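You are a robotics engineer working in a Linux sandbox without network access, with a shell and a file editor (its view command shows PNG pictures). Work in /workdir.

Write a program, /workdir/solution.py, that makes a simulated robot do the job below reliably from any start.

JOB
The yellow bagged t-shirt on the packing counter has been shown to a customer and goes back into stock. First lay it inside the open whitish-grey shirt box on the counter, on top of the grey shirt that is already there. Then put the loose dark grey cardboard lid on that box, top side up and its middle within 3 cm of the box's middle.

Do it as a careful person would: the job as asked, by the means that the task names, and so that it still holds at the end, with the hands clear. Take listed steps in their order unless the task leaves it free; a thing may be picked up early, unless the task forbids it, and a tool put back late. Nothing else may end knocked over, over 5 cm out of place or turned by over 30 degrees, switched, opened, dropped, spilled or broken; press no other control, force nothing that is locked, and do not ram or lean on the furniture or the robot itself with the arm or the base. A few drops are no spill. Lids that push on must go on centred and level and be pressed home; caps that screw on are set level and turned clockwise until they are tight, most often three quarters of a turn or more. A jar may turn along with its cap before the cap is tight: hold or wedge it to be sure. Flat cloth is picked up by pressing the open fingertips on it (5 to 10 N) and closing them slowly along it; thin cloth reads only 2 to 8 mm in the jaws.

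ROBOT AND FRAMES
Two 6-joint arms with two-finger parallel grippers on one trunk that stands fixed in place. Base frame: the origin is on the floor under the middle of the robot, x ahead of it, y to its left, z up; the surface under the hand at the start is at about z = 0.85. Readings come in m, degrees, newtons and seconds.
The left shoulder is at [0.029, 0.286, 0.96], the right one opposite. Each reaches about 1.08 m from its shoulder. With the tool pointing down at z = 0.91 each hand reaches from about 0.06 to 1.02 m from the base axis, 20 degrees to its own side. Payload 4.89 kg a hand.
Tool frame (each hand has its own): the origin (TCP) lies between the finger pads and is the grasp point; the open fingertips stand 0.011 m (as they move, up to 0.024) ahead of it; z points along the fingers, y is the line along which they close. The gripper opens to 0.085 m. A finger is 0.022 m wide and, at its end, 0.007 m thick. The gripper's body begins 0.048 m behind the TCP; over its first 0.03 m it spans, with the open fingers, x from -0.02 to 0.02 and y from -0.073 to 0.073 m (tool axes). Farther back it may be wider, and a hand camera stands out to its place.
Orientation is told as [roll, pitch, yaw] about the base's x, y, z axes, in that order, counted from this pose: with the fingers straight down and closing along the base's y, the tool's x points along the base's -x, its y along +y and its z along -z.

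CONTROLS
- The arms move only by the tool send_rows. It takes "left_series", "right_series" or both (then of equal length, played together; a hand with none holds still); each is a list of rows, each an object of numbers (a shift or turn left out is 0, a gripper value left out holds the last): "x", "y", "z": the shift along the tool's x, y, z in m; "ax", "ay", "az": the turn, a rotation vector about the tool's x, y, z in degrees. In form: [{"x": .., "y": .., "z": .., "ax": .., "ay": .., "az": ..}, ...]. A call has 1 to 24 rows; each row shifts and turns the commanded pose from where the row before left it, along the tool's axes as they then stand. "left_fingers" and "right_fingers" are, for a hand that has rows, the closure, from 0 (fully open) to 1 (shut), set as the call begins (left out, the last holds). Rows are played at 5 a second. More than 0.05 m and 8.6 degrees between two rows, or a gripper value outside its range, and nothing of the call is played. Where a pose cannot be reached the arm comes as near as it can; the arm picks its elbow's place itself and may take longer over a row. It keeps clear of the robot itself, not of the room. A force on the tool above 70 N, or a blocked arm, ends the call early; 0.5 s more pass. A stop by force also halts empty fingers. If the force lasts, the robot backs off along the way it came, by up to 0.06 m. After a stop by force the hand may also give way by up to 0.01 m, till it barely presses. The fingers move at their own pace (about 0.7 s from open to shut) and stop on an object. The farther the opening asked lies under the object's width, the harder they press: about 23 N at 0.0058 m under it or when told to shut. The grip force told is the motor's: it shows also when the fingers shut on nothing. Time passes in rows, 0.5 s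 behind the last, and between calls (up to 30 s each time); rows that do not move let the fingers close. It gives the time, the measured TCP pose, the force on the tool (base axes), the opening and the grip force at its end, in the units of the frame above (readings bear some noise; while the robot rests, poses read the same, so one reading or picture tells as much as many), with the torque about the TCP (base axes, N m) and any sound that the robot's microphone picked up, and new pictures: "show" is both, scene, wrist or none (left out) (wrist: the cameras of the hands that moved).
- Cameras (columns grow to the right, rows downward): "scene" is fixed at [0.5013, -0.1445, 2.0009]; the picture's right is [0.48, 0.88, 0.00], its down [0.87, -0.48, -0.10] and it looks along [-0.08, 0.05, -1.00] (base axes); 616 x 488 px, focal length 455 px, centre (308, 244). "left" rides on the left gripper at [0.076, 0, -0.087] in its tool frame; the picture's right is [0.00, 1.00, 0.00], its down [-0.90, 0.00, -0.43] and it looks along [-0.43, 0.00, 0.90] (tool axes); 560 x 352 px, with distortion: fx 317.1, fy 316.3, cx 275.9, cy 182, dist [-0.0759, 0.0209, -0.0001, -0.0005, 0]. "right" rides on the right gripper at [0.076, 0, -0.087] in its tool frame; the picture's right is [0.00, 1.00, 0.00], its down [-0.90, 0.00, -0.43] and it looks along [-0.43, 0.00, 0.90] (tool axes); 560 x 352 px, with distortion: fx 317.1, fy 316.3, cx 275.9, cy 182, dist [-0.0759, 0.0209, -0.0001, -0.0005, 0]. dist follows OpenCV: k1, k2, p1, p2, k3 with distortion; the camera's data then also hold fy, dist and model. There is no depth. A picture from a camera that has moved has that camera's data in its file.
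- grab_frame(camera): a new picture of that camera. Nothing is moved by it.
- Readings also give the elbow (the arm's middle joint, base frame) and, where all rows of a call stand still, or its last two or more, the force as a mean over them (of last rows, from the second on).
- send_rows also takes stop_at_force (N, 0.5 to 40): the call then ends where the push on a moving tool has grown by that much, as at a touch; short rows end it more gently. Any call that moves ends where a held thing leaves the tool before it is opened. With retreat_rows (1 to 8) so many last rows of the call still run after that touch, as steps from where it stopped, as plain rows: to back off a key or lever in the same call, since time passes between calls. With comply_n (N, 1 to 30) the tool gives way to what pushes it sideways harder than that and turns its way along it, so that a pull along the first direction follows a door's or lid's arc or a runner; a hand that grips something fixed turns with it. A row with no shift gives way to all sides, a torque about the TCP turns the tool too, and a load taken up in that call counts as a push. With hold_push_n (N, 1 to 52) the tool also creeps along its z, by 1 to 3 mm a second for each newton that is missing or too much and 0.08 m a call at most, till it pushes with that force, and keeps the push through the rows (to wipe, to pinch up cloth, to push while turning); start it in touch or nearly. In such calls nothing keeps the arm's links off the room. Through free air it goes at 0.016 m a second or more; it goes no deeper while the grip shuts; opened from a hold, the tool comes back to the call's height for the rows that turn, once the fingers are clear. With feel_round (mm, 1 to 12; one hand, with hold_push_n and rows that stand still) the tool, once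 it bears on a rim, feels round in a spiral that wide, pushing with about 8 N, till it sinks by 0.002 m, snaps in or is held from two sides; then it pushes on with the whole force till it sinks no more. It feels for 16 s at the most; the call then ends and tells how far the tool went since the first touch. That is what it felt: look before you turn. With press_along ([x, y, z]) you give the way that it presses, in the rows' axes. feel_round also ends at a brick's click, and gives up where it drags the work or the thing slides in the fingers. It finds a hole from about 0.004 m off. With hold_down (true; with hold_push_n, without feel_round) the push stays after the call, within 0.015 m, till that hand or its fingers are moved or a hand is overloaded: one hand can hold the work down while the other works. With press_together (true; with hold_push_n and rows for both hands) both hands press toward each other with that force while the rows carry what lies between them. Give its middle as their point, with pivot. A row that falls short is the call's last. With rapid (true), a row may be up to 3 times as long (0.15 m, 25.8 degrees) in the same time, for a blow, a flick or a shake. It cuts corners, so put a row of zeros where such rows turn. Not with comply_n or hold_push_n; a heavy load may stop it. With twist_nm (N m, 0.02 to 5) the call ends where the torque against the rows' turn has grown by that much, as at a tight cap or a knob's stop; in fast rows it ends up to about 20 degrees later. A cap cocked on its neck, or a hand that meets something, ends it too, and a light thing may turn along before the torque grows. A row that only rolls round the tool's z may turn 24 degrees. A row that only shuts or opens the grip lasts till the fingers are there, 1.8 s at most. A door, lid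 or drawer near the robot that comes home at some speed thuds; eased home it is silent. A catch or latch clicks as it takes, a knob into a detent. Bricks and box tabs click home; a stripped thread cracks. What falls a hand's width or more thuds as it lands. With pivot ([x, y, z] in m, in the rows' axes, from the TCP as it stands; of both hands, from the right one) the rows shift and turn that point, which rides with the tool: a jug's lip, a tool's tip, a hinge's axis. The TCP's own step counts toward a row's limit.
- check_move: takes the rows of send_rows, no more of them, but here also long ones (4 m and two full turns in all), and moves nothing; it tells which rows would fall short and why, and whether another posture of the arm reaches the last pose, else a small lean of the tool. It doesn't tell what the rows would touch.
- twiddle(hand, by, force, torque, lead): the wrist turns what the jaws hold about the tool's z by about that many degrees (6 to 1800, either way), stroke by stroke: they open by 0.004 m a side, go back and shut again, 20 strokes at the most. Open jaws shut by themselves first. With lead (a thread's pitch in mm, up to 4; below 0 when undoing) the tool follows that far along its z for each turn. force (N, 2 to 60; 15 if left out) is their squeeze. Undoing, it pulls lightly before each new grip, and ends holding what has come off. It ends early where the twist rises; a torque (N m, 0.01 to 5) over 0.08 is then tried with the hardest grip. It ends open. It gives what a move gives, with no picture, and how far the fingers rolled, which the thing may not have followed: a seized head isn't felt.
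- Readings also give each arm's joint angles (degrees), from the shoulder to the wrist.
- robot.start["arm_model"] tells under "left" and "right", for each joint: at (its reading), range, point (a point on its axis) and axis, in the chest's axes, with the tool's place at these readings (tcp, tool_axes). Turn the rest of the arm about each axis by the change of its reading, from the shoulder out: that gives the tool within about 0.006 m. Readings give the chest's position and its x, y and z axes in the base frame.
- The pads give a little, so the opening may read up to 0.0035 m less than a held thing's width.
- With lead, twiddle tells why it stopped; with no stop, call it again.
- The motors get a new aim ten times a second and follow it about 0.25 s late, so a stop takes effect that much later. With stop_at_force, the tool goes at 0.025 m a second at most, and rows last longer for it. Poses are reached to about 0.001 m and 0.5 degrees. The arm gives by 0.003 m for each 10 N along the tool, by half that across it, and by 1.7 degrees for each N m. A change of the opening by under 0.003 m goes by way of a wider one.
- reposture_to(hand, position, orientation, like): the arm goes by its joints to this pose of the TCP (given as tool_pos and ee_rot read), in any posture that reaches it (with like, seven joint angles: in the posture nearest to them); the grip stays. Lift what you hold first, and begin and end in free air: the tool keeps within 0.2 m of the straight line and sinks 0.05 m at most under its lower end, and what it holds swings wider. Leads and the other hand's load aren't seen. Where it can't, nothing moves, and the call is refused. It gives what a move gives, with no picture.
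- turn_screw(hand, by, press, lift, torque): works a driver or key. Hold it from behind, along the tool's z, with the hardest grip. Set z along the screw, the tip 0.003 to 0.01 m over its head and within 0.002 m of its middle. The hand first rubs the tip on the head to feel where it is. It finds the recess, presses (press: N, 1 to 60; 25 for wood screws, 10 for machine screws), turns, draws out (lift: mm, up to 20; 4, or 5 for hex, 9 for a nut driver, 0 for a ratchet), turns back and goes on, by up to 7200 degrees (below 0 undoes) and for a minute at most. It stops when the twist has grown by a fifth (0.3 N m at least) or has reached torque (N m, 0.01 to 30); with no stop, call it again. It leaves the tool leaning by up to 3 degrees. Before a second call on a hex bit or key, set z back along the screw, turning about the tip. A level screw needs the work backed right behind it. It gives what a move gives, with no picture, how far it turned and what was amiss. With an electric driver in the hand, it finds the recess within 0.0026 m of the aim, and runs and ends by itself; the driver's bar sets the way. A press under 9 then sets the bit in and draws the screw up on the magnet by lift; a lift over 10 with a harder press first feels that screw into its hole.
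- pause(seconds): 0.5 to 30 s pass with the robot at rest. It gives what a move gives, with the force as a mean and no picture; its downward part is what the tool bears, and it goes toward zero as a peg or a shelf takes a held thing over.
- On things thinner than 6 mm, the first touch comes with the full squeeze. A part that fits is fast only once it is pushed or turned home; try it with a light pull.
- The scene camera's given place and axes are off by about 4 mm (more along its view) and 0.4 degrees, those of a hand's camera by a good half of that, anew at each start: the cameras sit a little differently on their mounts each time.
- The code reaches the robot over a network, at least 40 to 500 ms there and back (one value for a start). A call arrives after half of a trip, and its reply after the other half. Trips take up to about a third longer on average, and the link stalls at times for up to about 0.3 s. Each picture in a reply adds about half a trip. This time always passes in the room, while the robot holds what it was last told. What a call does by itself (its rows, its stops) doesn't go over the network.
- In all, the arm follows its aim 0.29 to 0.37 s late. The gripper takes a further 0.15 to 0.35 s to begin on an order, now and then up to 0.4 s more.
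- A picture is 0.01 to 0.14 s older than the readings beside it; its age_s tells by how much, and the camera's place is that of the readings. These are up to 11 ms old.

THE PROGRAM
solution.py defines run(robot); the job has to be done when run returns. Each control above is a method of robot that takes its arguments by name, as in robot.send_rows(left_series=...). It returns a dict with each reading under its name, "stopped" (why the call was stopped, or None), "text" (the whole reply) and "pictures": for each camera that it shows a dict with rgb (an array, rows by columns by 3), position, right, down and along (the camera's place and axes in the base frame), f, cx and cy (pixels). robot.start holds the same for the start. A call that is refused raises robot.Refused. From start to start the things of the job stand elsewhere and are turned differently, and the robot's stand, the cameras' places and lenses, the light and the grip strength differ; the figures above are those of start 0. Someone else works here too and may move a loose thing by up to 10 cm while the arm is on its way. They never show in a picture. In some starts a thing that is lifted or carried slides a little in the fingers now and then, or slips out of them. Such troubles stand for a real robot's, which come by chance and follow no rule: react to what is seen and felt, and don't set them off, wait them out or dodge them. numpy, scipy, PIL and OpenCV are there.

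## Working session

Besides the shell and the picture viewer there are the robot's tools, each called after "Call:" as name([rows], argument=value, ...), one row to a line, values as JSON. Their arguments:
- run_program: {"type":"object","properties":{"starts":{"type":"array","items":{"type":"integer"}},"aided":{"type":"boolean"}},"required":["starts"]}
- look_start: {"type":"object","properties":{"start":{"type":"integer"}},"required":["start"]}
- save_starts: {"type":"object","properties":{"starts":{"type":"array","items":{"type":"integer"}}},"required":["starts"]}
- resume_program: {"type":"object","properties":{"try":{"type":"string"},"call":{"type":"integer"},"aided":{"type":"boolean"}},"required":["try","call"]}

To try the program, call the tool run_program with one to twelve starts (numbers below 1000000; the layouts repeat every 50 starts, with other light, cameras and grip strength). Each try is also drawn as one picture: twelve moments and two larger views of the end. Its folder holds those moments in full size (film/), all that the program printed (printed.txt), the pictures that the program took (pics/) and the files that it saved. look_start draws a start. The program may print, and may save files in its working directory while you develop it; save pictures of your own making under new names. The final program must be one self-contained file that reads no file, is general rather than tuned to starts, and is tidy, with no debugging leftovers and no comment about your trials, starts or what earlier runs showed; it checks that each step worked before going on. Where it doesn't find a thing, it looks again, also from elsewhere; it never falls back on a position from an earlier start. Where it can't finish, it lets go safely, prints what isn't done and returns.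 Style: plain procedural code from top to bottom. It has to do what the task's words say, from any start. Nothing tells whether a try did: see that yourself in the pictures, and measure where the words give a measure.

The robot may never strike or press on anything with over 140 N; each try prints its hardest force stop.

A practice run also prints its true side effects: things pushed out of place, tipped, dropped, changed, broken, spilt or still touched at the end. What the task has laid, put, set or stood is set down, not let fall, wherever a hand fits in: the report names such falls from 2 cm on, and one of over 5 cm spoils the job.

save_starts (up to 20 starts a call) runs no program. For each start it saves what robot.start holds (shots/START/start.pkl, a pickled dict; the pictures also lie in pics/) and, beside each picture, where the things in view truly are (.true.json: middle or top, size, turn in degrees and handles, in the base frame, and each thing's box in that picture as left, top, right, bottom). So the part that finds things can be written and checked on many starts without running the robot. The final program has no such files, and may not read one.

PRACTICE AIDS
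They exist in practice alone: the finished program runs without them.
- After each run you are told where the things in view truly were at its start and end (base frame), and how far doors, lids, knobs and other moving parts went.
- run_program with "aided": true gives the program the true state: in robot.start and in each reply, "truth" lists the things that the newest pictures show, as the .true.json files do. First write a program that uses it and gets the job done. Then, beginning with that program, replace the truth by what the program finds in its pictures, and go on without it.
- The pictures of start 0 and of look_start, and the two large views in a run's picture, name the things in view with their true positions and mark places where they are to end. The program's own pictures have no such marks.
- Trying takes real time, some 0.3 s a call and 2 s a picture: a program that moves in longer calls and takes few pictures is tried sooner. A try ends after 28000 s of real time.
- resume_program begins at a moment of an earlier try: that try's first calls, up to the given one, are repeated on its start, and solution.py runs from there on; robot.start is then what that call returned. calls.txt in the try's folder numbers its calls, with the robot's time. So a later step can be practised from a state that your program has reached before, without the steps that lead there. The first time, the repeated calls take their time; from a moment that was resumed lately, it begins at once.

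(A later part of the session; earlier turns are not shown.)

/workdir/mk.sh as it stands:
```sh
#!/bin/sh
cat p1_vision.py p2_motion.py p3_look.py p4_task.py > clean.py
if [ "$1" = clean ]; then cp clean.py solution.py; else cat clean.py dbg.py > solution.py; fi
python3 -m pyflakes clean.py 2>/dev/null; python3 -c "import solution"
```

```bash
cd /workdir && cat p1_vision.py
```

```text
"""Lay the yellow bagged t-shirt in the shirt box, then put the lid on the box.

Shirt and lid are both wider than the jaws, so the two hands clamp them between
them: each hand leans outward and presses one pad on a long side, while its other
finger hovers over the top.  One leaning finger fits between shirt and box wall.

A pose is [x, y, z, roll, pitch, yaw] in m and degrees.  A thing's pose is that of
the middle of its top, with its x along its length and its y across it.
"""
import cv2
import numpy as np
from scipy.ndimage import gaussian_filter1d
from scipy.optimize import least_squares
from scipy.spatial.transform import Rotation

COUNTER = 0.85
NEAREST = 0.25      # what lies nearer than this is the robot itself or the floor
HALF = {'shirt': (0.144, 0.088), 'box': (0.1695, 0.1125), 'lid': (0.175, 0.118)}
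THICK = {'shirt': 0.026, 'box': 0.085, 'lid': 0.034}
# The outline that a camera sees: half length, half width, height over the top.
OUTLINE = {'shirt': (0.1418, 0.0855, -0.008), 'box': (0.1675, 0.111, 0.0), 'lid': (0.172, 0.1155, 0.0)}
USUAL_TOP = {'shirt': 0.885, 'box': 0.935, 'lid': 0.93}
# An outline's four sides: the axis across each, its outward sign, and the side of each point that is measured.
AXIS, SIGN, SIDES = np.array([0, 0, 1, 1]), np.array([1, -1, 1, -1]), np.repeat(np.arange(4), 30)

mounts = {}     # per camera: shift (m) and turn (rad) against its given place


class Stuck(Exception):
    """The job cannot go on."""


# ---------------------------------------------------------------- geometry

def axes(pose):
    return Rotation.from_euler('xyz', pose[3:], degrees=True).as_matrix()


def to_world(pose, points):
    return np.asarray(points) @ axes(pose).T + pose[:3]


def to_local(pose, points):
    return (np.asarray(points) - pose[:3]) @ axes(pose)


def compose(frame, local):
    turn = Rotation.from_matrix(axes(frame) @ axes(local))
    return np.array([*to_world(frame, local[:3]), *turn.as_euler('xyz', degrees=True)])


def relative(frame, pose):
    turn = Rotation.from_matrix(axes(frame).T @ axes(pose))
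    return np.array([*to_local(frame, pose[:3]), *turn.as_euler('xyz', degrees=True)])


def level(x, y, z, yaw):
    return np.array([x, y, z, 0.0, 0.0, yaw])


def raised(pose, height):
    return pose + [0, 0, height, 0, 0, 0]


def at_height(pose, z):
    return raised(pose, z - pose[2])


def distance_to(kind, pose, points):
    """How far points lie outside a thing, seen from above (below 0: inside)."""
    beyond = np.abs(to_local(pose, points)[..., :2]) - HALF[kind]
    return np.linalg.norm(np.maximum(beyond, 0), axis=-1) + np.minimum(beyond.max(-1), 0)


def wrap(angle, period=180.0):
    return (angle + period / 2) % period - period / 2


def apart(a, b):
    """How far the ends of a thing are shifted between two poses, seen from above."""
    return np.hypot(*(a[:2] - b[:2])) + 0.15 * abs(np.radians(wrap(a[5] - b[5])))


# ---------------------------------------------------------------- pictures

def camera(pic, mount=None):
    mount = mounts[pic['name']] if mount is None else mount
    frame = np.column_stack([pic['right'], pic['down'], pic['along']])
    return pic['position'] + frame @ mount[:3], frame @ Rotation.from_rotvec(mount[3:]).as_matrix()


def sample(pic, points, cover=None):
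    """Colours of a 2-d array of points in the room, and which of them are in view.

    cover = (kind, pose) names a thing that may hide some of them.
    """
    place, frame = camera(pic)
    ray = (points - place) @ frame
    depth = np.maximum(ray[..., 2], 1e-3)
    x, y = ray[..., 0] / depth, ray[..., 1] / depth
    r2 = x * x + y * y
    k1, k2, p1, p2, k3 = pic.get('dist', np.zeros(5))
    gain = 1 + r2 * (k1 + r2 * (k2 + r2 * k3))
    col = pic['cx'] + pic['f'] * (x * gain + 2 * p1 * x * y + p2 * (r2 + 2 * x * x))
    row = pic['cy'] + pic.get('fy', pic['f']) * (y * gain + 2 * p2 * x * y + p1 * (r2 + 2 * y * y))
    rows, cols = pic['rgb'].shape[:2]
    seen = (r2 < 2) & (col > 1) & (col < cols - 2) & (row > 1) & (row < rows - 2)
    if pic['name'] != 'scene':
        # The hand's own fingers fill the lower part of the picture, outside their opening.
        seen &= (y < 0.13) | (np.abs(x) < (pic['opening'] / 2 - 0.002) / 0.12)
    if cover:
        eye, target = to_local(cover[1], place), to_local(cover[1], points)
        for z in (0, -THICK[cover[0]]):
            hit = eye + (target - eye) * ((z - eye[2]) / (target[..., 2:] - eye[2]))
            seen &= np.any(np.abs(hit[..., :2]) > HALF[cover[0]], axis=-1)
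    col, row = np.where(seen, col, 0), np.where(seen, row, 0)
    rgb = cv2.remap(pic['rgb'].astype(np.float32), col.astype(np.float32), row.astype(np.float32),
                    cv2.INTER_LINEAR)
    return rgb, seen


def yellowness(rgb):
    return (np.minimum(rgb[..., 0], rgb[..., 1]) - rgb[..., 2]) / (rgb.max(-1) + 10)


def whiteness(pic, rgb):
    """Each colour channel as a share of that of the bare counter, the brightest wide surface."""
    pixels = pic['rgb'][::4, ::4].reshape(-1, 3).astype(np.float32)
    light = pixels.min(1)
    low, high = np.percentile(light, [80, 96])
    return rgb / np.maximum(np.median(pixels[(light >= low) & (light <= high)], axis=0), 1)


def edge_channels(kind, rgb):
    """What changes across the outline of this kind of thing."""
    if kind == 'shirt':
        return yellowness(rgb)[..., None]
    return np.sqrt(rgb / 255) * 1.2


def grid(centre, span, cell, z):
    steps = np.arange(-round(span / cell), round(span / cell) + 1) * cell
    x, y = np.meshgrid(centre[0] + steps, centre[1] + steps, indexing='ij')
    return np.stack([x, y, np.full_like(x, z)], -1)


def evidence(kind, pic, points, cover):
    """Maps over the points: edge steps (xx, yy, xy), the colour of the thing's face, red print, what is in view."""
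    rgb, seen = sample(pic, points, cover)
    seen = cv2.erode(seen.astype(np.uint8), np.ones((5, 5), np.uint8)).astype(np.float32)
    channels = cv2.GaussianBlur(edge_channels(kind, rgb), (0, 0), 0.7).reshape(*seen.shape, -1)
    gx, gy = np.gradient(channels, axis=(0, 1))
    share = whiteness(pic, rgb)
    if kind == 'shirt':
        face = yellowness(rgb) > 0.35
    elif kind == 'lid':
        face = (share.max(-1) < 0.52) & (np.ptp(share, axis=-1) < 0.16)
    else:
        face = (share.min(-1) < 0.8) & (yellowness(rgb) < 0.35)
    red = share[..., 0] > 1.35 * share[..., 1:].max(-1) + 0.05
    return [m * seen for m in ((gx * gx).sum(-1), (gy * gy).sum(-1), (gx * gy).sum(-1), face, red, 1)]


def search(kind, pics, centre, span, z, yaws, cover=None, cell=0.003):
    """The level pose near centre whose outline and face match best, and its score (0 to 1)."""
    length, width, lift = OUTLINE[kind]
    points = grid(centre, span + 0.23, cell, z + lift)
    maps = [evidence(kind, pic, points, cover) for pic in pics]
    views = np.maximum(sum(m[5] for m in maps), 1)
    face, red = sum(m[3] for m in maps) / views, np.max([m[4] for m in maps], axis=0)
    size = len(points)
    mid = size // 2
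    a, b, rim = round(length / cell), round(width / cell), round(0.02 / cell)
    u, v = (np.indices((size, size)) - mid) * cell
    near = np.hypot(u, v) <= span

    def mean(layer, half_rows, half_cols):
        return np.maximum(cv2.blur(layer, (2 * half_cols + 1, 2 * half_rows + 1)), 0)

    def band(layer, inner, outer):
        """The mean between two outlines, each so many cells outside the thing's own."""
        small, large = ((2 * (a + k) + 1) * (2 * (b + k) + 1) for k in (inner, outer))
        total = mean(layer, a + outer, b + outer) * large - mean(layer, a + inner, b + inner) * small
        return total / (large - small)

    best = (None, -np.inf)
    for yaw in yaws:
        c, s = float(np.cos(np.radians(yaw))), float(np.sin(np.radians(yaw)))
        ends = sides = 0
        for xx, yy, xy, *_ in maps:
            along = np.sqrt(np.maximum(c * c * xx + s * s * yy + 2 * c * s * xy, 0))
            across = np.sqrt(np.maximum(s * s * xx + c * c * yy - 2 * c * s * xy, 0))
            end, side = np.maximum(along - 2 * across, 0), np.maximum(across - 2 * along, 0)
            ends, sides = ends + end / (end + 0.04), sides + side / (side + 0.04)
        turn = cv2.getRotationMatrix2D((mid, mid), -yaw, 1)
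        ends, sides, colour, stripe = (cv2.warpAffine(layer.astype(np.float32), turn, (size, size))
                                       for layer in (ends / views, sides / views, face, red))
        busy = mean(ends + sides, a // 2, b // 2)
        ends = np.sqrt(cv2.dilate(mean(ends, 0, b), np.ones((2, 1), np.uint8)))
        sides = np.sqrt(cv2.dilate(mean(sides, a, 0), np.ones((1, 2), np.uint8)))
        outline = (np.roll(ends, a, 0) + np.roll(ends, 1 - a, 0)
                   + np.roll(sides, b, 1) + np.roll(sides, 1 - b, 1)) / 4
        inside, spilt = mean(colour, a, b), band(colour, 0, rim)
        # Both bagged shirts bear a red stripe, which tells the box from the lid.
        printed = np.minimum(mean(stripe, a - rim, b - rim) / 0.003, 1)
        if kind == 'box':
            match = 0.7 * band(colour, -rim, 0) - 0.3 * spilt + 0.3 * printed
        elif kind == 'lid':
            match = inside - 0.2 * spilt - 0.4 * printed
        else:
            match = inside - 0.8 * spilt
        x, y = centre[0] + c * u - s * v, centre[1] + s * u + c * v
        score = np.where(near & (x > NEAREST), 0.6 * outline + 0.4 * match - 0.3 * busy, -1)
        peak = np.unravel_index(score.argmax(), score.shape)
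        if score[peak] > best[1]:
            best = (level(x[peak], y[peak], z, yaw), float(score[peak]))
    return best


def crossings(kind):
    """Points all round a thing's outline, and the directions outward and along it there."""
    *half, lift = OUTLINE[kind]
    normal, tangent = np.eye(3)[AXIS[SIDES]] * SIGN[SIDES, None], np.eye(3)[1 - AXIS[SIDES]]
    along = np.tile(np.linspace(-0.92, 0.92, len(SIDES) // 4), 4)
    return (normal + tangent * along[:, None]) * [*half, 0] + [0, 0, lift], normal, tangent


def edge_profiles(kind, pose, pic, reach, cover):
    """Steps of half a pixel outward across the expected outline, and the edge strength at each step."""
    pixel = max(np.linalg.norm(pose[:3] - pic['position']) / pic['f'], 0.0005)
    steps = np.arange(-round(reach / pixel * 2) - 5, round(reach / pixel * 2) + 6) * pixel / 2
    base, normal, tangent = crossings(kind)
    lines = base[:, None] + normal[:, None] * steps[:, None]
    looks = [sample(pic, to_world(pose, lines + tangent[:, None] * shift), cover)
             for shift in np.linspace(-0.003, 0.003, 5)]
    seen = np.all([ok.all(1) for _, ok in looks], axis=0)
    channels = edge_channels(kind, np.mean([rgb for rgb, _ in looks], axis=0))
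    if kind == 'shirt':
        # A pale strip runs close to the bag's end, so only the outermost fall of the yellow counts.
        channels = np.maximum.accumulate(channels[:, ::-1], axis=1)[:, ::-1]
    slope = gaussian_filter1d(channels, 1.4, axis=1, order=1)
    return steps, 2 * np.linalg.norm(slope, axis=-1) * seen[:, None]


def centred(kind, pose, pics, cover):
    """The pose shifted to where sharp edges run on opposite sides, so that soft shadows don't pass for them."""
    shifts = np.arange(-0.024, 0.0241, 0.0005)
    votes = np.zeros((4, len(shifts)))
    for pic in pics:
        steps, strength = edge_profiles(kind, pose, pic, shifts[-1], cover)
        votes += [np.interp(SIGN[side] * shifts, steps, strength[SIDES == side].mean(0)) for side in range(4)]
    sharp = np.maximum(votes - gaussian_filter1d(votes, 8, axis=1), 0) / len(pics)
    sharp = gaussian_filter1d(sharp, 2, axis=1) + 0.001
    return compose(pose, level(*shifts[(sharp[::2] * sharp[1::2]).argmax(1)], 0, 0))


def edge_points(kind, pose, pic, reach, cover):
    """The edges within reach of the expected outline, as rays from the camera."""
    steps, strength = edge_profiles(kind, pose, pic, reach, cover)
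    pixel = 2 * (steps[1] - steps[0])
    peak = (strength > np.roll(strength, 1, 1)) & (strength >= np.roll(strength, -1, 1)) & (np.abs(steps) <= reach)
    rank = peak * strength * np.exp(-0.5 * (steps / reach) ** 2)
    n, k = np.arange(len(SIDES)), np.clip(rank.argmax(1), 1, len(steps) - 2)
    before, top, after = strength[n, k - 1], strength[n, k], strength[n, k + 1]
    offset = steps[k] + pixel / 4 * (before - after) / np.minimum(before - 2 * top + after, -1e-9)
    good = rank[n, k] > 0.015
    base, normal, _ = crossings(kind)
    place, frame = camera(pic)
    rays = (to_world(pose, base + normal * offset[:, None]) - place) @ frame
    return {'kind': kind, 'pic': pic, 'rays': rays[good], 'side': SIDES[good], 'pixel': pixel}


def misfit(edges, pose, mount=None):
    """How far each edge point lies outside the outline of a thing at this pose (m)."""
    *half, lift = OUTLINE[edges['kind']]
    place, frame = camera(edges['pic'], mount)
    eye, rays = to_local(pose, place), edges['rays'] @ frame.T @ axes(pose)
    hits = eye + rays * ((lift - eye[2]) / rays[:, 2:])
    axis = AXIS[edges['side']]
    return SIGN[edges['side']] * hits[np.arange(len(hits)), axis] - np.take(half, axis)


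def tolerance(edges):
    return np.hypot(0.6 * edges['pixel'], 0.0004 if edges['kind'] == 'box' else 0.0011)


def weighed(edges, pose, mount, reach):
    """Misfits in units of their tolerance, with those of stray edges flattened."""
    spread = tolerance(edges)
    scale = max(spread, reach / 4)
    r = misfit(edges, pose, mount) / scale
    return r / np.sqrt(1 + r * r / 2) * scale / spread


def fit(things, spreads, pics, cameras=(), cover=None):
    """Fit the things' poses, and the mounts of the cameras named, to the edges in the pictures.

    Gives the poses and, for each side of each thing, the most edge points that agree in a picture.
    """
    keys = [*things, *cameras]
    prior = np.array([*things.values()] + [np.zeros(6) for _ in cameras])
    spread = np.array([spreads[key] for key in keys])

    def unpack(x):
        return {**mounts, **dict(zip(keys, prior + x.reshape(-1, 6) * spread))}

    def residuals(x):
        now = unpack(x)
        return np.concatenate([x] + [weighed(e, now[e['kind']], now[e['pic']['name']], reach) for e in found])

    x, now = np.zeros(prior.size), things
    for reach in (0.012, 0.007, 0.004, 0.003):
        found = [edge_points(kind, now[kind], pic, reach, cover) for kind in things for pic in pics]
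        x = least_squares(residuals, x, max_nfev=12).x
        now = unpack(x)
        mounts.update({name: now[name] for name in cameras})
    agree = {kind: np.zeros(4, int) for kind in things}
    for e in found:
        close = np.abs(misfit(e, now[e['kind']])) < tolerance(e) * 2
        agree[e['kind']] = np.maximum(agree[e['kind']], np.bincount(e['side'][close], minlength=4))
    return {kind: now[kind] for kind in things}, agree
```

```bash
cd /workdir && cat p2_motion.py p3_look.py
```

```text
# ---------------------------------------------------------------- moving the hands

SIDE = {'left': 1, 'right': -1}
DOWN = np.diag([-1.0, 1.0, -1.0])
PARK = {'left': np.array([0.33, 0.62, 1.25, 0, 0, 0]), 'right': np.array([0.33, -0.66, 1.25, 0, 0, 0])}
CLEAR = 1.13        # the hands travel above this height
OPEN = 0.085
WRIST = 0.242       # the wrist is this far behind the TCP

reading = {}        # the robot's newest readings
aim = {}            # per hand: the pose that it was last told to take


def hand_pose(hand):
    return np.array([*reading[hand + '_tool_pos'], *reading[hand + '_ee_rot']])


def overreach(hand, pose):
    """How far the arm would have to stretch beyond its easy reach (m)."""
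    along = -axes(pose)[:, 2]
    wrist = pose[:3] - WRIST * along - [0.06, 0.42 * SIDE[hand], 0.96]
    heading = np.arctan2(wrist[1], wrist[0]) + SIDE[hand] * np.arcsin(0.133 / max(np.hypot(*wrist[:2]), 0.133))
    ahead = np.array([np.cos(heading), np.sin(heading), 0])
    lean = np.arctan2(along @ ahead, -along[2])
    return np.hypot(wrist @ ahead - 0.1 * np.cos(lean), wrist[2] - 0.1 * np.sin(lean)) - 0.808


def drawn_in(hand, pose):
    """The pose, shifted level toward the arm's base as far as is needed to reach it."""
    inward = np.array([0.06 - pose[0], 0.42 * SIDE[hand] - pose[1], 0, 0, 0, 0])
    for _ in range(4):
        pose = pose + inward / np.linalg.norm(inward) * max(overreach(hand, pose), 0)
    return pose


def between(start, goal, count):
    return list(np.linspace(start, goal, count + 1)[1:])


def row_count(start, goal, step=0.04, turn=7.0):
    return int(np.ceil(max(np.linalg.norm((goal - start)[:3]) / step, np.abs(goal - start)[3:].sum() / turn, 1)))


def rows_along(start, path):
    rows = []
    for pose in path:
        frame = axes(start) @ DOWN
        shift = (pose[:3] - start[:3]) @ frame
        turn = Rotation.from_matrix(frame.T @ axes(pose) @ DOWN).as_rotvec(degrees=True)
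        rows.append(dict(zip(('x', 'y', 'z', 'ax', 'ay', 'az'), map(float, (*shift, *turn)))))
        start = pose
    return rows


def play(robot, paths, opening=None, **options):
    """Send the hands along their paths of poses.  Gives why they were stopped, or None."""
    if opening is not None:
        options.update({hand + '_fingers': 1 - opening / OPEN for hand in paths})
    for first in range(0, max(map(len, paths.values())), 24):
        parts = {hand: path[first:first + 24] for hand, path in paths.items()}
        series = {hand + '_series': rows_along(aim[hand], part) for hand, part in parts.items()}
        try:
            reading.update(robot.send_rows(**series, **options))
        except robot.Refused:
            return 'refused'
        stopped = reading['stopped']
        if not stopped and max(np.linalg.norm((hand_pose(hand) - parts[hand][-1])[:3]) for hand in parts) > 0.014:
            stopped = 'fell short'
        for hand, part in parts.items():
            aim[hand] = hand_pose(hand) if stopped else part[-1]
        if stopped:
            return stopped
    return None


def move(robot, goals, step=0.04, rest=0, **options):
    """Move the hands straight to their goals, then rest for so many rows."""
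    count = max(row_count(aim[hand], goal, step) for hand, goal in goals.items())
    return play(robot, {hand: [drawn_in(hand, pose) for pose in between(aim[hand], goal, count)] + [goal] * rest
                        for hand, goal in goals.items()}, **options)


def reach(robot, goals, **options):
    """Move through free air, going on after a stop.  Tells whether the hands arrived."""
    return any(not move(robot, goals, **options) for _ in range(3))


def settle(robot, goals):
    """Take out what the hands still miss of their goals."""
    for _ in range(4):
        errors = {hand: (goal - hand_pose(hand)) * [1, 1, 1, 0, 0, 0] for hand, goal in goals.items()}
        if max(map(np.linalg.norm, errors.values())) < 0.0008:
            return
        reach(robot, {hand: aim[hand] + 0.7 * error for hand, error in errors.items()})


def travel(robot, goals, **options):
    """Rise clear of the counter's things, then go to goals that lie above them."""
    for height in (0.98, CLEAR):
        low = {hand: drawn_in(hand, at_height(aim[hand], height)) for hand in SIDE if aim[hand][2] < height - 0.005}
        if low:
            reach(robot, low)
    return reach(robot, goals, **options)


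# ---------------------------------------------------------------- looking

# How far a first guess of a pose, or a camera's given place, may be off.
FREE = [0.05, 0.05, 0.01, 3, 3, 5]
FLAT = [0.05, 0.05, 0.01, 0.05, 0.05, 5]
ON_COUNTER = [0.05, 0.05, 0.0005, 0.05, 0.05, 5]
TRACKED = [0.004, 0.004, 0.0005, 0.05, 0.05, 1]
HAND_MOUNT = [0.0025, 0.0025, 0.0025, 0.004, 0.004, 0.004]
LOOSE = {'shirt': FREE, 'lid': FREE, 'box': ON_COUNTER, 'left': HAND_MOUNT, 'right': HAND_MOUNT,
         'scene': [0.004, 0.004, 0.008, 0.007, 0.007, 0.007]}


def picture(robot, name):
    pic = dict(robot.grab_frame(camera=name)['pictures'][name], name=name)
    if name in SIDE:
        pic['opening'] = reading[name + '_gripper_width']
    return pic


def pictures(robot, *names):
    return [picture(robot, name) for name in names]


def look_down(robot, hand, point, yaw):
    """A picture from above a point, or as nearly so as the arm reaches."""
    goal = np.array([0, 0, 0, 0, 17.0, yaw])
    goal[:3] = point[:3] + [0, 0, 0.40] - axes(goal) @ DOWN @ [0.076, 0, -0.087]
    while overreach(hand, goal) > -0.01 and goal[0] > 0.3:
        goal[:3] -= [0.01, 0, 0.003]
    travel(robot, {**PARK, hand: goal}, rest=2, opening=OPEN)
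    return picture(robot, hand)


def views_of(robot, pose):
    """Pictures of a thing from above, turned against each other so that their errors cancel."""
    if abs(pose[1]) < 0.15:
        turns = [('left', 90), ('right', -90)]
    else:
        hand = 'left' if pose[1] > 0 else 'right'
        turns = [(hand, -90 * SIDE[hand]), (hand, 90 * SIDE[hand])]
    if abs(wrap(pose[5])) > 45:
        turns.insert(1, (turns[0][0], 0))
    return [look_down(robot, hand, pose, yaw) for hand, yaw in turns]


def line_up(pic, kind, pose):
    """Shift a camera's place so that it shows a thing roughly where the other cameras found it."""
    shown, _ = search(kind, [pic], pose, 0.04, pose[2], [pose[5]])
    mounts[pic['name']][:3] += (pose - shown)[:3] @ camera(pic)[1]


def resting(kind, pose):
    """A fitted pose without the tilt that is only noise, and how far it may still be off."""
    x, y, z, roll, pitch, yaw = pose
    if z < COUNTER + THICK[kind] + 0.007:
        return level(x, y, COUNTER + THICK[kind], yaw), ON_COUNTER
    over_rim = z > USUAL_TOP['box'] + 0.012
    if max(abs(roll), abs(pitch)) < (1.5 if over_rim else 4):
        return level(x, y, z, yaw), FLAT
    return pose, FREE


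def identify(robot, kinds, overview, cameras):
    """Find things in the overview, then measure each from above.  Gives their poses, or None, and all pictures."""
    things, pics, spreads, scores = {}, list(overview), dict(LOOSE), []
    for kind in kinds:
        cover = ('lid', things['lid']) if 'lid' in things else None
        pose, _ = search(kind, overview, (0.6, 0), 0.6, USUAL_TOP[kind], np.arange(-90, 90, 3.0), cover, 0.004)
        views = views_of(robot, pose)
        pics += views
        heights = [USUAL_TOP[kind]] if kind == 'box' else np.arange(COUNTER + THICK[kind], 0.975, 0.01)
        yaws = pose[5] + np.arange(-6, 7, 1.5)
        matches = [search(kind, [overview[0], *views], pose, 0.06, z, yaws, cover) for z in heights]
        things[kind], score = max(matches, key=lambda match: match[1])
        scores.append(score)
        if kind == 'lid' and 'scene' in cameras:
            line_up(overview[0], kind, things[kind])
        things, _ = fit(things, spreads, pics, cameras)
        pose, spreads[kind] = resting(kind, things[kind])
        things[kind] = centred(kind, pose, views, cover)
    things, agree = fit(things, spreads, pics, cameras)
    good = min(scores) > 0.45 and all(np.sort(counts)[1] >= 15 for counts in agree.values())
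    return things if good else None, pics


def survey(robot, *kinds):
    """Find things on the counter, from more places if need be.  Gives their poses and the pictures."""
    cameras = [name for name in mounts if not mounts[name].any()]
    for height in (None, 0.95, 1.02):
        mounts.update({name: np.zeros(6) for name in cameras})
        travel(robot, PARK, rest=2, opening=OPEN)
        overview = [picture(robot, 'scene')]
        if height:
            overview += [look_down(robot, hand, np.array([0.55, y * side, height]), 90 * side)
                         for hand, side in SIDE.items() for y in (0.4, 0.12)]
        things, pics = identify(robot, kinds, overview, cameras)
        if things:
            return things, pics
    raise Stuck('not all of these were found: ' + ', '.join(kinds))


def track(kind, pose, pics, cover=None):
    """A thing's pose in pictures taken while the hands are at it, or None if it isn't near the pose expected."""
    _, staying = search(kind, pics, pose, 0.007, pose[2], pose[5] + np.arange(-1, 2), cover)
    _, anywhere = search(kind, pics, pose, 0.11, pose[2], pose[5] + np.arange(-15, 16, 3), cover)
    if staying < max(anywhere - 0.04, 0.3):
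        return None
    change = fit({kind: pose}, {kind: TRACKED}, pics, cover=cover)[0][kind] - pose
    # These partial views are coarser than those from above, so only a clear shift or turn counts.
    shifted, turned = np.hypot(*change[:2]) > 0.005, abs(change[5]) > 0.8
    return pose + change * [shifted, shifted, 0, 0, 0, turned]
```

```bash
cd /workdir && cat p4_task.py dbg.py
```

```text
# ---------------------------------------------------------------- making room for the grip

LEAN = 12.0         # of each hand, away from the thing
SKEW = 12.0         # at a thing that lies crosswise, each hand is also tipped toward its own arm
JAWS = 0.06         # the opening while a thing is clamped
TIP = 0.0187        # the fingertips stand this far ahead of the TCP at that opening
HOVER = 0.005       # the inner fingertips stay this far over a clamped thing
SQUEEZE = 15.0      # N
LIFTED = 0.965      # a carried thing's underside is at this height
ROOM = {'shirt': 0.005, 'lid': 0.001}       # the least gap between an outer finger and the box
SLIDE_COST = {'shirt': 1, 'lid': 30}        # per m: the lid drags along what it rests on


def pad_depth(skew):
    """How far the outer fingertip is under a thing's top when the inner one touches it."""
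    return JAWS * np.sin(np.radians(LEAN)) - 0.011 * abs(np.sin(np.radians(skew)))


def clamp_poses(kind, pose, skew, gap):
    """The hands' poses with the inner fingertips on a thing and the outer ones a gap away from its sides."""
    hands = {}
    for hand, side in SIDE.items():
        local = np.array([0, 0, 0, -side * LEAN, side * skew, 0])
        local[:3] = [0, side * (HALF[kind][1] + gap), -pad_depth(skew)] - to_world(local, [0, side * JAWS / 2, -TIP])
        hands[hand] = compose(pose, local)
    return hands


def strain(kind, pose, skew):
    """Above 0 if the arms cannot hold a thing lifted at this pose: too far, or one in the way of the other."""
    hands = clamp_poses(kind, at_height(pose, LIFTED + THICK[kind]), skew, 0.008)
    x, y, _ = to_world(hands['left'], [0, 0, WRIST]) - to_world(hands['right'], [0, 0, WRIST])
    crossing = [side * np.degrees(np.arctan2(pose[1] - 0.42 * side, pose[0] - 0.06) - np.arctan2(-x, y))
                - 60 - 1.5 * abs(skew) for side in SIDE.values()]
    return max(*(overreach(hand, hands[hand]) for hand in SIDE), max(crossing) / 500)


def both_ways(pose):
    """The poses of a thing that differ only in which hand takes which side."""
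    poses = [compose(pose, level(0, 0, 0, turn)) for turn in (0, 180)]
    return [pose for pose in poses if abs(pose[5]) < 112]


def patch(along, across):
    """Points a centimetre apart on a level rectangle."""
    x, y = np.meshgrid(*(np.linspace(low, high, round((high - low) / 0.01) + 1) for low, high in (along, across)))
    return np.stack([x.ravel(), y.ravel(), np.zeros(x.size)], -1)


def beside(kind, along, out):
    """Points next to the middle of both long sides of a thing."""
    zone = patch((-along, along), (HALF[kind][1], HALF[kind][1] + out))
    return np.concatenate([zone, -zone])


def finger_room(kind, pose, box):
    """The gap that is left between the outer fingers and the box when a thing is clamped."""
    under_rim = box[2] - pose[2] + pad_depth(0)
    if under_rim < 0 or distance_to('box', box, pose[:3]) < 0:
        return np.inf
    thickness = np.interp(under_rim, [0, 0.01, 0.02, 0.03, 0.042, 0.07], [0.007, 0.0155, 0.018, 0.0205, 0.025, 0.05])
    return distance_to('box', box, to_world(pose, beside(kind, 0.025, thickness))).min()


def clutter_map(kind, pose, pics):
    """A function that tells which points of the counter are taken by other things, and the counter's front edge."""
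    points = grid((0.6, 0), 0.8, 0.005, COUNTER)
    bare, rise = np.zeros(points.shape[:2], bool), 0
    for pic in pics:
        rgb, seen = sample(pic, points)
        share = whiteness(pic, rgb)
        white = seen & (share.min(-1) > 0.68) & (np.ptp(share, axis=-1) < 0.12)
        bare |= cv2.erode(white.astype(np.uint8), np.ones((3, 3), np.uint8)) > 0
        # The front edge runs across the robot: the counter behind it is brighter than the floor before it.
        step = np.clip(share[2:].min(-1) - share[:-2].min(-1), 0, 0.2)
        rise = rise + (step * (white[2:] & seen[:-2])).sum(1)
    ahead = points[1:-1, 0, 0]
    edge = ahead[np.argmax(rise * (ahead > NEAREST) * (ahead < pose[0]))]
    taken = ~bare & (points[..., 0] > edge + 0.02) & (distance_to(kind, pose, points) > 0.018)
    taken = cv2.morphologyEx(taken.astype(np.uint8), cv2.MORPH_OPEN, np.ones((2, 2), np.uint8))

    def is_taken(where):
        index = np.clip(np.round((where - points[0, 0])[:, :2] / 0.005).astype(int), 0, len(points) - 1)
        return taken[index[:, 0], index[:, 1]]

    return is_taken, edge


def plan_grip(kind, things, pics):
    """Where to clamp a thing (where it lies, or else the best place to slide it to), and with what skew."""
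    start, box = things[kind], things['box']
    is_taken, edge = clutter_map(kind, start, pics)
    length, width = HALF[kind]
    body, tips, hands = patch((-length, length), (-width, width)), beside(kind, 0.02, 0.02), beside(kind, 0.06, 0.07)
    low = start[2] < COUNTER + 0.05
    grips = [(pose, skew) for pose in both_ways(start) for skew in (0, SKEW * np.sign(pose[5]))]
    best, least = None, np.inf
    for shift in sorted(patch((-0.25, 0.25), (-0.2, 0.2)), key=np.linalg.norm):
        slid = np.linalg.norm(shift) > 0.001
        effort = SLIDE_COST[kind] * np.linalg.norm(shift) + 0.05 * slid
        if effort >= least:
            break
        for pose, skew in grips:
            pose = pose + [*shift, 0, 0, 0]
            spare = min(finger_room(kind, pose, box) - ROOM[kind], -strain(kind, pose, skew))
            if spare < 0.008 * slid or (slid and pose[0] < edge + 0.07):
                continue
            cost = effort + 0.14 * bool(skew) + low * (2 * is_taken(to_world(pose, tips)).mean()
                                                       + 0.3 * is_taken(to_world(pose, hands)).mean())
            if slid:
                swept = to_world(pose, body) - np.linspace(0, 1, 6)[:-1, None, None] * shift
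                if distance_to('box', box, swept).min() < min(0.01, distance_to('box', box, swept[0] - shift).min()):
                    continue
                cost += 0.02 * max(is_taken(points).sum() for points in swept)
            if cost < least:
                best, least = (pose, skew), cost
    if best is None:
        raise Stuck(f'there is no room to take hold of the {kind}')
    return best


def slide(robot, kind, start, goal):
    """Slide a thing under the shut fingertips of one hand."""
    hand = 'left' if start[1] > 0 else 'right'
    touch = level(*start[:2], start[2] + 0.024, wrap(start[5]))
    if not travel(robot, {**PARK, hand: drawn_in(hand, at_height(touch, CLEAR))}, opening=0):
        return
    reach(robot, {hand: raised(touch, 0.1)})
    stopped = move(robot, {hand: raised(touch, -0.008)}, stop_at_force=5)
    if not stopped or abs(hand_pose(hand)[2] - touch[2]) > 0.008:
        return
    if track(kind, start, pictures(robot, 'scene', hand)) is None:
        return
    play(robot, {hand: [aim[hand]] * 4}, hold_push_n=8)
    move(robot, {hand: aim[hand] + [*(goal - start)[:2], 0, 0, 0, 0]}, step=0.008, hold_push_n=8)
    aim[hand] = hand_pose(hand)


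# ---------------------------------------------------------------- clamping and carrying

def pads():
    """The places of the outer fingertips, left and right."""
    return [to_world(hand_pose(hand), [0, side * reading[hand + '_gripper_width'] / 2, -TIP])
            for hand, side in SIDE.items()]


def clamp_frame():
    """The pose midway between the two outer pads, with its y from one to the other."""
    left, right = pads()
    x, y, z = left - right
    roll, yaw = np.degrees([np.arctan2(z, np.hypot(x, y)), np.arctan2(-x, y)])
    return np.array([*(left + right) / 2, roll, np.mean([hand_pose(hand)[4] for hand in SIDE]), yaw])


def grip_on(pose):
    """A clamped thing's pose in the frame of the pads, between which it is centred and level."""
    return relative(clamp_frame(), pose) * [1, 0, 1, 0, 0, 1]


def forces():
    """How hard the pads press on the thing, and how hard the hands are pushed up."""
    left, right = (np.array(reading[hand + '_ft_force']) for hand in SIDE)
    return (left - right) @ axes(clamp_frame())[:, 1] / 2, left[2] + right[2]


def spread_hands(robot, by):
    across = np.array([*axes(clamp_frame())[:, 1], 0, 0, 0])
    reach(robot, {hand: aim[hand] + side * by * across for hand, side in SIDE.items()}, step=0.002, rest=1)


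def squeeze(robot, kind):
    """Bring the pads to their full pressure.  Tells whether the thing is between them."""
    for _ in range(12):
        missing = SQUEEZE - forces()[0]
        error = np.linalg.norm(np.subtract(*pads())) / 2 - HALF[kind][1]
        if abs(missing) < 3 or error < -0.005:
            return abs(error) < 0.005
        spread_hands(robot, -np.clip(missing / 1900, -0.004, 0.004))
    return False


def let_go(robot):
    """Ease the pads off the thing, then draw each hand back along its own lean."""
    for _ in range(5):
        if forces()[0] > 1.5:
            spread_hands(robot, forces()[0] / 2500 + 0.0005)
    reach(robot, {hand: compose(aim[hand], level(0, 0, 0.05, 0)) for hand in SIDE}, step=0.006)


def clamp(robot, kind, pose, skew, box):
    """Clamp a thing between the hands.  Gives its pose in the frame of the pads, or None."""
    gap = np.clip(finger_room(kind, pose, box) - 0.002, 0.003, 0.008)
    wide = clamp_poses(kind, pose, skew, 0.03)
    above = {hand: drawn_in(hand, at_height(wide[hand], CLEAR)) for hand in SIDE}
    if not (travel(robot, above, opening=JAWS) and reach(robot, clamp_poses(kind, raised(pose, 0.1), skew, gap))):
        return None
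    stopped = move(robot, clamp_poses(kind, raised(pose, -0.012), skew, gap), stop_at_force=5)
    higher = to_local(pose, pads())[:, 2].min() + pad_depth(skew) + 0.0005
    if not stopped or abs(higher) > 0.009:
        return None
    pose = raised(pose, higher)
    hovering = clamp_poses(kind, raised(pose, HOVER), skew, gap)
    reach(robot, hovering)
    settle(robot, hovering)
    pose = track(kind, pose, pictures(robot, 'scene', *SIDE))
    if pose is None:
        return None
    if not squeeze(robot, kind):
        let_go(robot)
        return None
    return grip_on(pose)


def carry(robot, kind, grip, *goals):
    """Take the clamped thing through these poses.  Tells whether it got there, still held."""
    for goal in goals:
        for _ in range(4):
            here = compose(clamp_frame(), grip)
            path = between(here, goal, row_count(here, goal, 0.02, 4.0))
            stopped = play(robot, {hand: [compose(pose, relative(here, aim[hand])) for pose in path] for hand in SIDE})
            if not squeeze(robot, kind):
                return False
            if not stopped:
                break
        else:
            return False
    return True


def ferry(robot, kind, grip, goal):
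    """Lift the clamped thing and take it to the goal.  Tells whether it got there, still held."""
    here = compose(clamp_frame(), grip)
    height = max(here[2], LIFTED + THICK[kind])
    stops = [level(*here[:2], height, here[5]), goal]
    if apart(here, goal) > 0.15:
        # It is turned near the robot, away from what stands tall at the back of the counter.
        stops[1:1] = [level(min(pose[0], 0.52), pose[1], height + 0.015, pose[5]) for pose in (here, goal)]
    return carry(robot, kind, grip, *stops)


def lower(robot, kind, grip, goal):
    """Lower the clamped thing in short steps until it is at the goal or borne.  Gives the height of its top."""
    z = compose(clamp_frame(), grip)[2]
    while z > goal[2] and forces()[1] < 5:
        z = max(z - 0.003, goal[2])
        if not carry(robot, kind, grip, at_height((goal + compose(clamp_frame(), grip)) / 2, z)):
            break
    return compose(clamp_frame(), grip)[2]


# ---------------------------------------------------------------- the job

SEAT = {'shirt': -0.022, 'lid': 0.003}      # how far over the box's rim a thing's top is when it is let go
NUDGES = ((0, 0), (0.003, 0), (-0.003, 0), (0, 0.002), (0, -0.002), (0.006, 0), (-0.006, 0))
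TRIES = 8


def look_at_box(robot, kind, grip, skew, box):
    """Hold the thing aside so that a corner of the box shows.  Gives the grip and the box's pose, or None."""
    here = compose(clamp_frame(), grip)
    box = min(both_ways(box), key=lambda pose: max(strain(kind, pose, skew), -0.02) + abs(pose[5] - here[5]) / 9000)
    aside = min((compose(box, level(-0.125, across, 0.09, 0)) for across in (-0.07, 0.07)),
                key=lambda pose: max(strain(kind, pose, skew), -0.03) + np.linalg.norm((pose - here)[:2]) / 50)
    if not ferry(robot, kind, grip, aside):
        return None
    play(robot, {hand: [aim[hand]] * 2 for hand in SIDE})
    pics = pictures(robot, 'scene', *SIDE)
    held = track(kind, compose(clamp_frame(), grip), pics)
    box = track('box', box, pics, cover=(kind, compose(clamp_frame(), grip)))
    if held is None or box is None:
        return None
    return grip_on(held), box


def set_in(robot, kind, grip, box):
    """Lower the clamped thing into or onto the box, a little aside if it catches.  Tells whether it is down."""
    goal = level(*box[:2], box[2] + SEAT[kind], box[5])
    if not ferry(robot, kind, grip, at_height(goal, LIFTED + THICK[kind])):
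        return False
    for along, across in NUDGES:
        target = compose(goal, level(along, across, -0.003 * (kind == 'lid'), 0))
        if not carry(robot, kind, grip, at_height(target, box[2] + THICK[kind] + 0.012)):
            return False
        if lower(robot, kind, grip, target) < goal[2] + 0.006:
            return True
    return False


def set_down(robot, kind, grip, place):
    """If the thing is still clamped, take it over this place and lower it until it is borne."""
    if squeeze(robot, kind):
        ferry(robot, kind, grip, level(*place[:2], max(LIFTED + THICK[kind], place[2]), place[5]))
        lower(robot, kind, grip, at_height(compose(clamp_frame(), grip), COUNTER + THICK[kind]))


def put(robot, kind, things, pics):
    """Take a thing to its place at the box or, if it cannot be clamped where it lies, slide it first."""
    start, box = things[kind], things['box']
    if kind == 'shirt' and distance_to('box', box, start[:3]) < 0:
        slide(robot, kind, start, box)
        return
    pose, skew = plan_grip(kind, things, pics)
    if apart(pose, start) > 0.001:
        slide(robot, kind, start, pose)
        return
    grip = clamp(robot, kind, pose, skew, box)
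    if grip is None:
        return
    seen = look_at_box(robot, kind, grip, skew, box)
    if seen is not None:
        grip, things['box'] = seen
    if seen is None or not set_in(robot, kind, grip, things['box']):
        # It is set down for a new look at everything: a lid that catches on the box, else where it lay.
        set_down(robot, kind, grip, things['box'] if seen and kind == 'lid' else pose)
    let_go(robot)


def in_place(kind, things):
    """Whether the shirt lies flat inside the box, or the lid sits down on it."""
    off = relative(things['box'], things[kind])
    corners = to_world(off, np.array([[1, 1, 0], [1, -1, 0], [-1, 1, 0], [-1, -1, 0]]) * [*HALF[kind], 0])
    if kind == 'shirt':
        return np.all(np.abs(corners[:, :2]) < HALF['box']) and off[2] < -0.014
    return np.hypot(*off[:2]) < 0.025 and abs(wrap(off[5])) < 4 and abs(off[2] - SEAT[kind]) < 0.009


def pack_shirt(robot):
    """Gives the poses of all things, and pictures of them, once the shirt is seen to be in the box."""
    things, pics = survey(robot, 'lid', 'box', 'shirt')
    for _ in range(TRIES):
        put(robot, 'shirt', things, pics)
        things, pics = survey(robot, 'lid', 'box', 'shirt')
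        if in_place('shirt', things):
            return things, pics
    raise Stuck('the shirt could not be brought into the box')


def close_box(robot, things, pics):
    """Returns once the lid is seen to sit on the box."""
    for _ in range(TRIES):
        put(robot, 'lid', things, pics)
        found, pics = survey(robot, 'lid')
        things.update(found)
        if in_place('lid', things):
            return
        if distance_to('box', things['box'], things['lid'][:3]) > 0.1:
            things, pics = survey(robot, 'lid', 'box')
    raise Stuck('the lid could not be seated')


def run(robot):
    reading.update(robot.start)
    aim.update({hand: hand_pose(hand) for hand in SIDE})
    mounts.update({name: np.zeros(6) for name in ('scene', *SIDE)})
    undone = 'the shirt is not known to be in the box, and the lid is not on'
    try:
        things, pics = pack_shirt(robot)
        undone = 'the shirt is in the box, but the lid is not known to be on'
        close_box(robot, things, pics)
        print('Done: the shirt is in the box and the lid is on.')
    except (Stuck, robot.Refused) as reason:
        print(f'Not done: {undone} ({reason}).')
    travel(robot, PARK)


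# ================= DEBUG LAYER (dev only)
import pickle, time
CHEAT = False; VERBOSE = True
LOG = []; DBG = {'T': {}, 'robot': None}
def main3(T):
    o={}
    for t in T:
        n=t['name']
        if 'centre' not in t: continue
        if n=='bagged t-shirt' and t['size'][0]<0.19 and max(t['size'])<0.295: o['shirt']=t
        elif n.endswith('box lid') and 'shirt' in n: o['lid']=t
        elif n.endswith('shirt box'): o['box']=t
    return o
def tp(k,t): return np.array([*t['centre'][:2],t['centre'][2]+THICK[k]/2,0,0,wrap(t['yaw']-90)])
def say(*a):
    with open('log.txt','a') as f: print(f"{reading.get('time_s',0):6.1f}",*a,file=f)
def r3(p): return None if p is None else ' '.join([f'{v:.4f}' for v in p[:3]]+[f'{v:.1f}' for v in p[3:]])
def err(k,p):
    if p is None or k not in DBG['T']: return 'None' if p is None else r3(p)
    t=DBG['T'][k];d=to_local(t,p[:3])*1000
    return f'{k}[{d[0]:.1f} {d[1]:.1f} {d[2]:.1f} | {p[3]:.1f} {p[4]:.1f} {wrap(p[5]-t[5]):.1f} tilt{DBG["tilt"][k]}]'
def picture(robot,name):
    r=robot.grab_frame(camera=name)
    pic=dict(r['pictures'][name],name=name)
    if name in SIDE: pic['opening']=reading[name+'_gripper_width']
    if 'truth' in r:
        o=main3(r['truth']);DBG['T'].update({k:tp(k,t) for k,t in o.items()})
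        DBG.setdefault('tilt',{}).update({k:t['tilt'] for k,t in o.items()})
        pic['T']=dict(DBG['T']);pic['truth']=r['truth']
    DBG.setdefault('pics',[]).append(pic)
    return pic
def pack(pics): return [dict(p,rgb=cv2.imencode('.png',p['rgb'])[1]) for p in pics]
_play,_survey,_track,_search,_fit=play,survey,track,search,fit
def play(robot,paths,**kw):
    r=_play(robot,paths,**kw)
    if VERBOSE and len(paths)==2 and np.linalg.norm(np.subtract(*pads()))<0.27 and clamp_frame()[2]<1.05:
        say('    .',r3(clamp_frame()),'F %.1f %.1f'%forces(),'half %.4f'%(np.linalg.norm(np.subtract(*pads()))/2),'dz %.1f'%(np.subtract(*pads())[2]*1000),'lean',*[round(abs(hand_pose(h)[3]),1) for h in SIDE],*[np.round((hand_pose(h)-aim[h])[:3]*1000,1) for h in SIDE])
    if r: say('STOP',r[:60],{h:r3(hand_pose(h)) for h in paths},[l[:150] for l in reading['text'].split('\n') if 'reach' in l])
    return r
def search(kind,pics,centre,span,z,yaws,*a):
    p,s=_search(kind,pics,centre,span,z,yaws,*a)
    if span>0.1 or span<0.01: say('  search',span,err(kind,p),f'{s:.2f}')
    return p,s
def fit(things,spreads,pics,*a,**kw):
    r=_fit(things,spreads,pics,*a,**kw)
    say('  fit',*[err(k,p)+str(r[1][k]) for k,p in r[0].items()])
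    return r
def survey(robot,*kinds):
    m=dict(mounts);DBG['pics']=[];things=None
    try: things,pics=_survey(robot,*kinds);say('SURVEY',len(DBG['pics']),*[err(k,p) for k,p in things.items()])
    finally: LOG.append({'what':'survey','kinds':kinds,'pics':pack(DBG['pics']),'things':things and dict(things),'mounts0':m,'mounts':dict(mounts)})
    return things,pics
def track(kind,pose,pics,cover=None):
    say('track',err(kind,pose))
    r=_track(kind,pose,pics,cover)
    LOG.append({'what':'track','kind':kind,'pose':pose,'pics':pack(pics),'cover':cover,'mounts':dict(mounts),'got':r})
    if r is None or not np.allclose(r,pose): say('TRACK',kind,'MOVED' if r is None else 'shifted '+err(kind,r)+str(np.round(to_local(pose,r[:3])*1000,1)))
    return r
def _wrap(name):
    f=globals()[name]
    def g(*a,**kw):
        r=f(*a,**kw)
        s=r3(r[0])+f' skew {r[1]}' if name=='plan_grip' else r3(r) if isinstance(r,np.ndarray) else (r if isinstance(r,(bool,float,np.floating,np.bool_)) or r is None else '')
        say(name,'->',s,'F %.1f %.1f'%forces(),'half %.4f'%(np.linalg.norm(np.subtract(*pads()))/2))
        return r
    globals()[name]=g
for n in ('plan_grip','slide','clamp','lower','let_go','put','look_at_box','set_in','in_place'): _wrap(n)
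_run=run
def run(robot):
    open('log.txt','w')
    try: _run(robot)
    finally: pickle.dump(LOG,open('log.pkl','wb'))
```

```bash
cd /workdir && ./mk.sh && tail -3 solution.py && cat bx.py
```

```text
    open('log.txt','w')
    try: _run(robot)
    finally: pickle.dump(LOG,open('log.pkl','wb'))
from L import *
for run in sorted(sum((glob.glob(f'runs/{p}*') for p in sys.argv[1].split(',')),[])):
    log=pickle.load(open(f'{run}/log.pkl','rb'));b0=None;out=[]
    for e in log:
        T=e['pics'][-1].get('T',{})
        if 'box' not in T: continue
        if b0 is None: b0=T['box']
        d=to_local(b0,T['box'][:3])*1000
        if np.hypot(*d[:2])>1.5: out.append(f"{e['what'][0]}:{e.get('kind') or e['kinds'][0]}({d[0]:.0f},{d[1]:.0f})");b0=T['box']
    print(run,*out)
```

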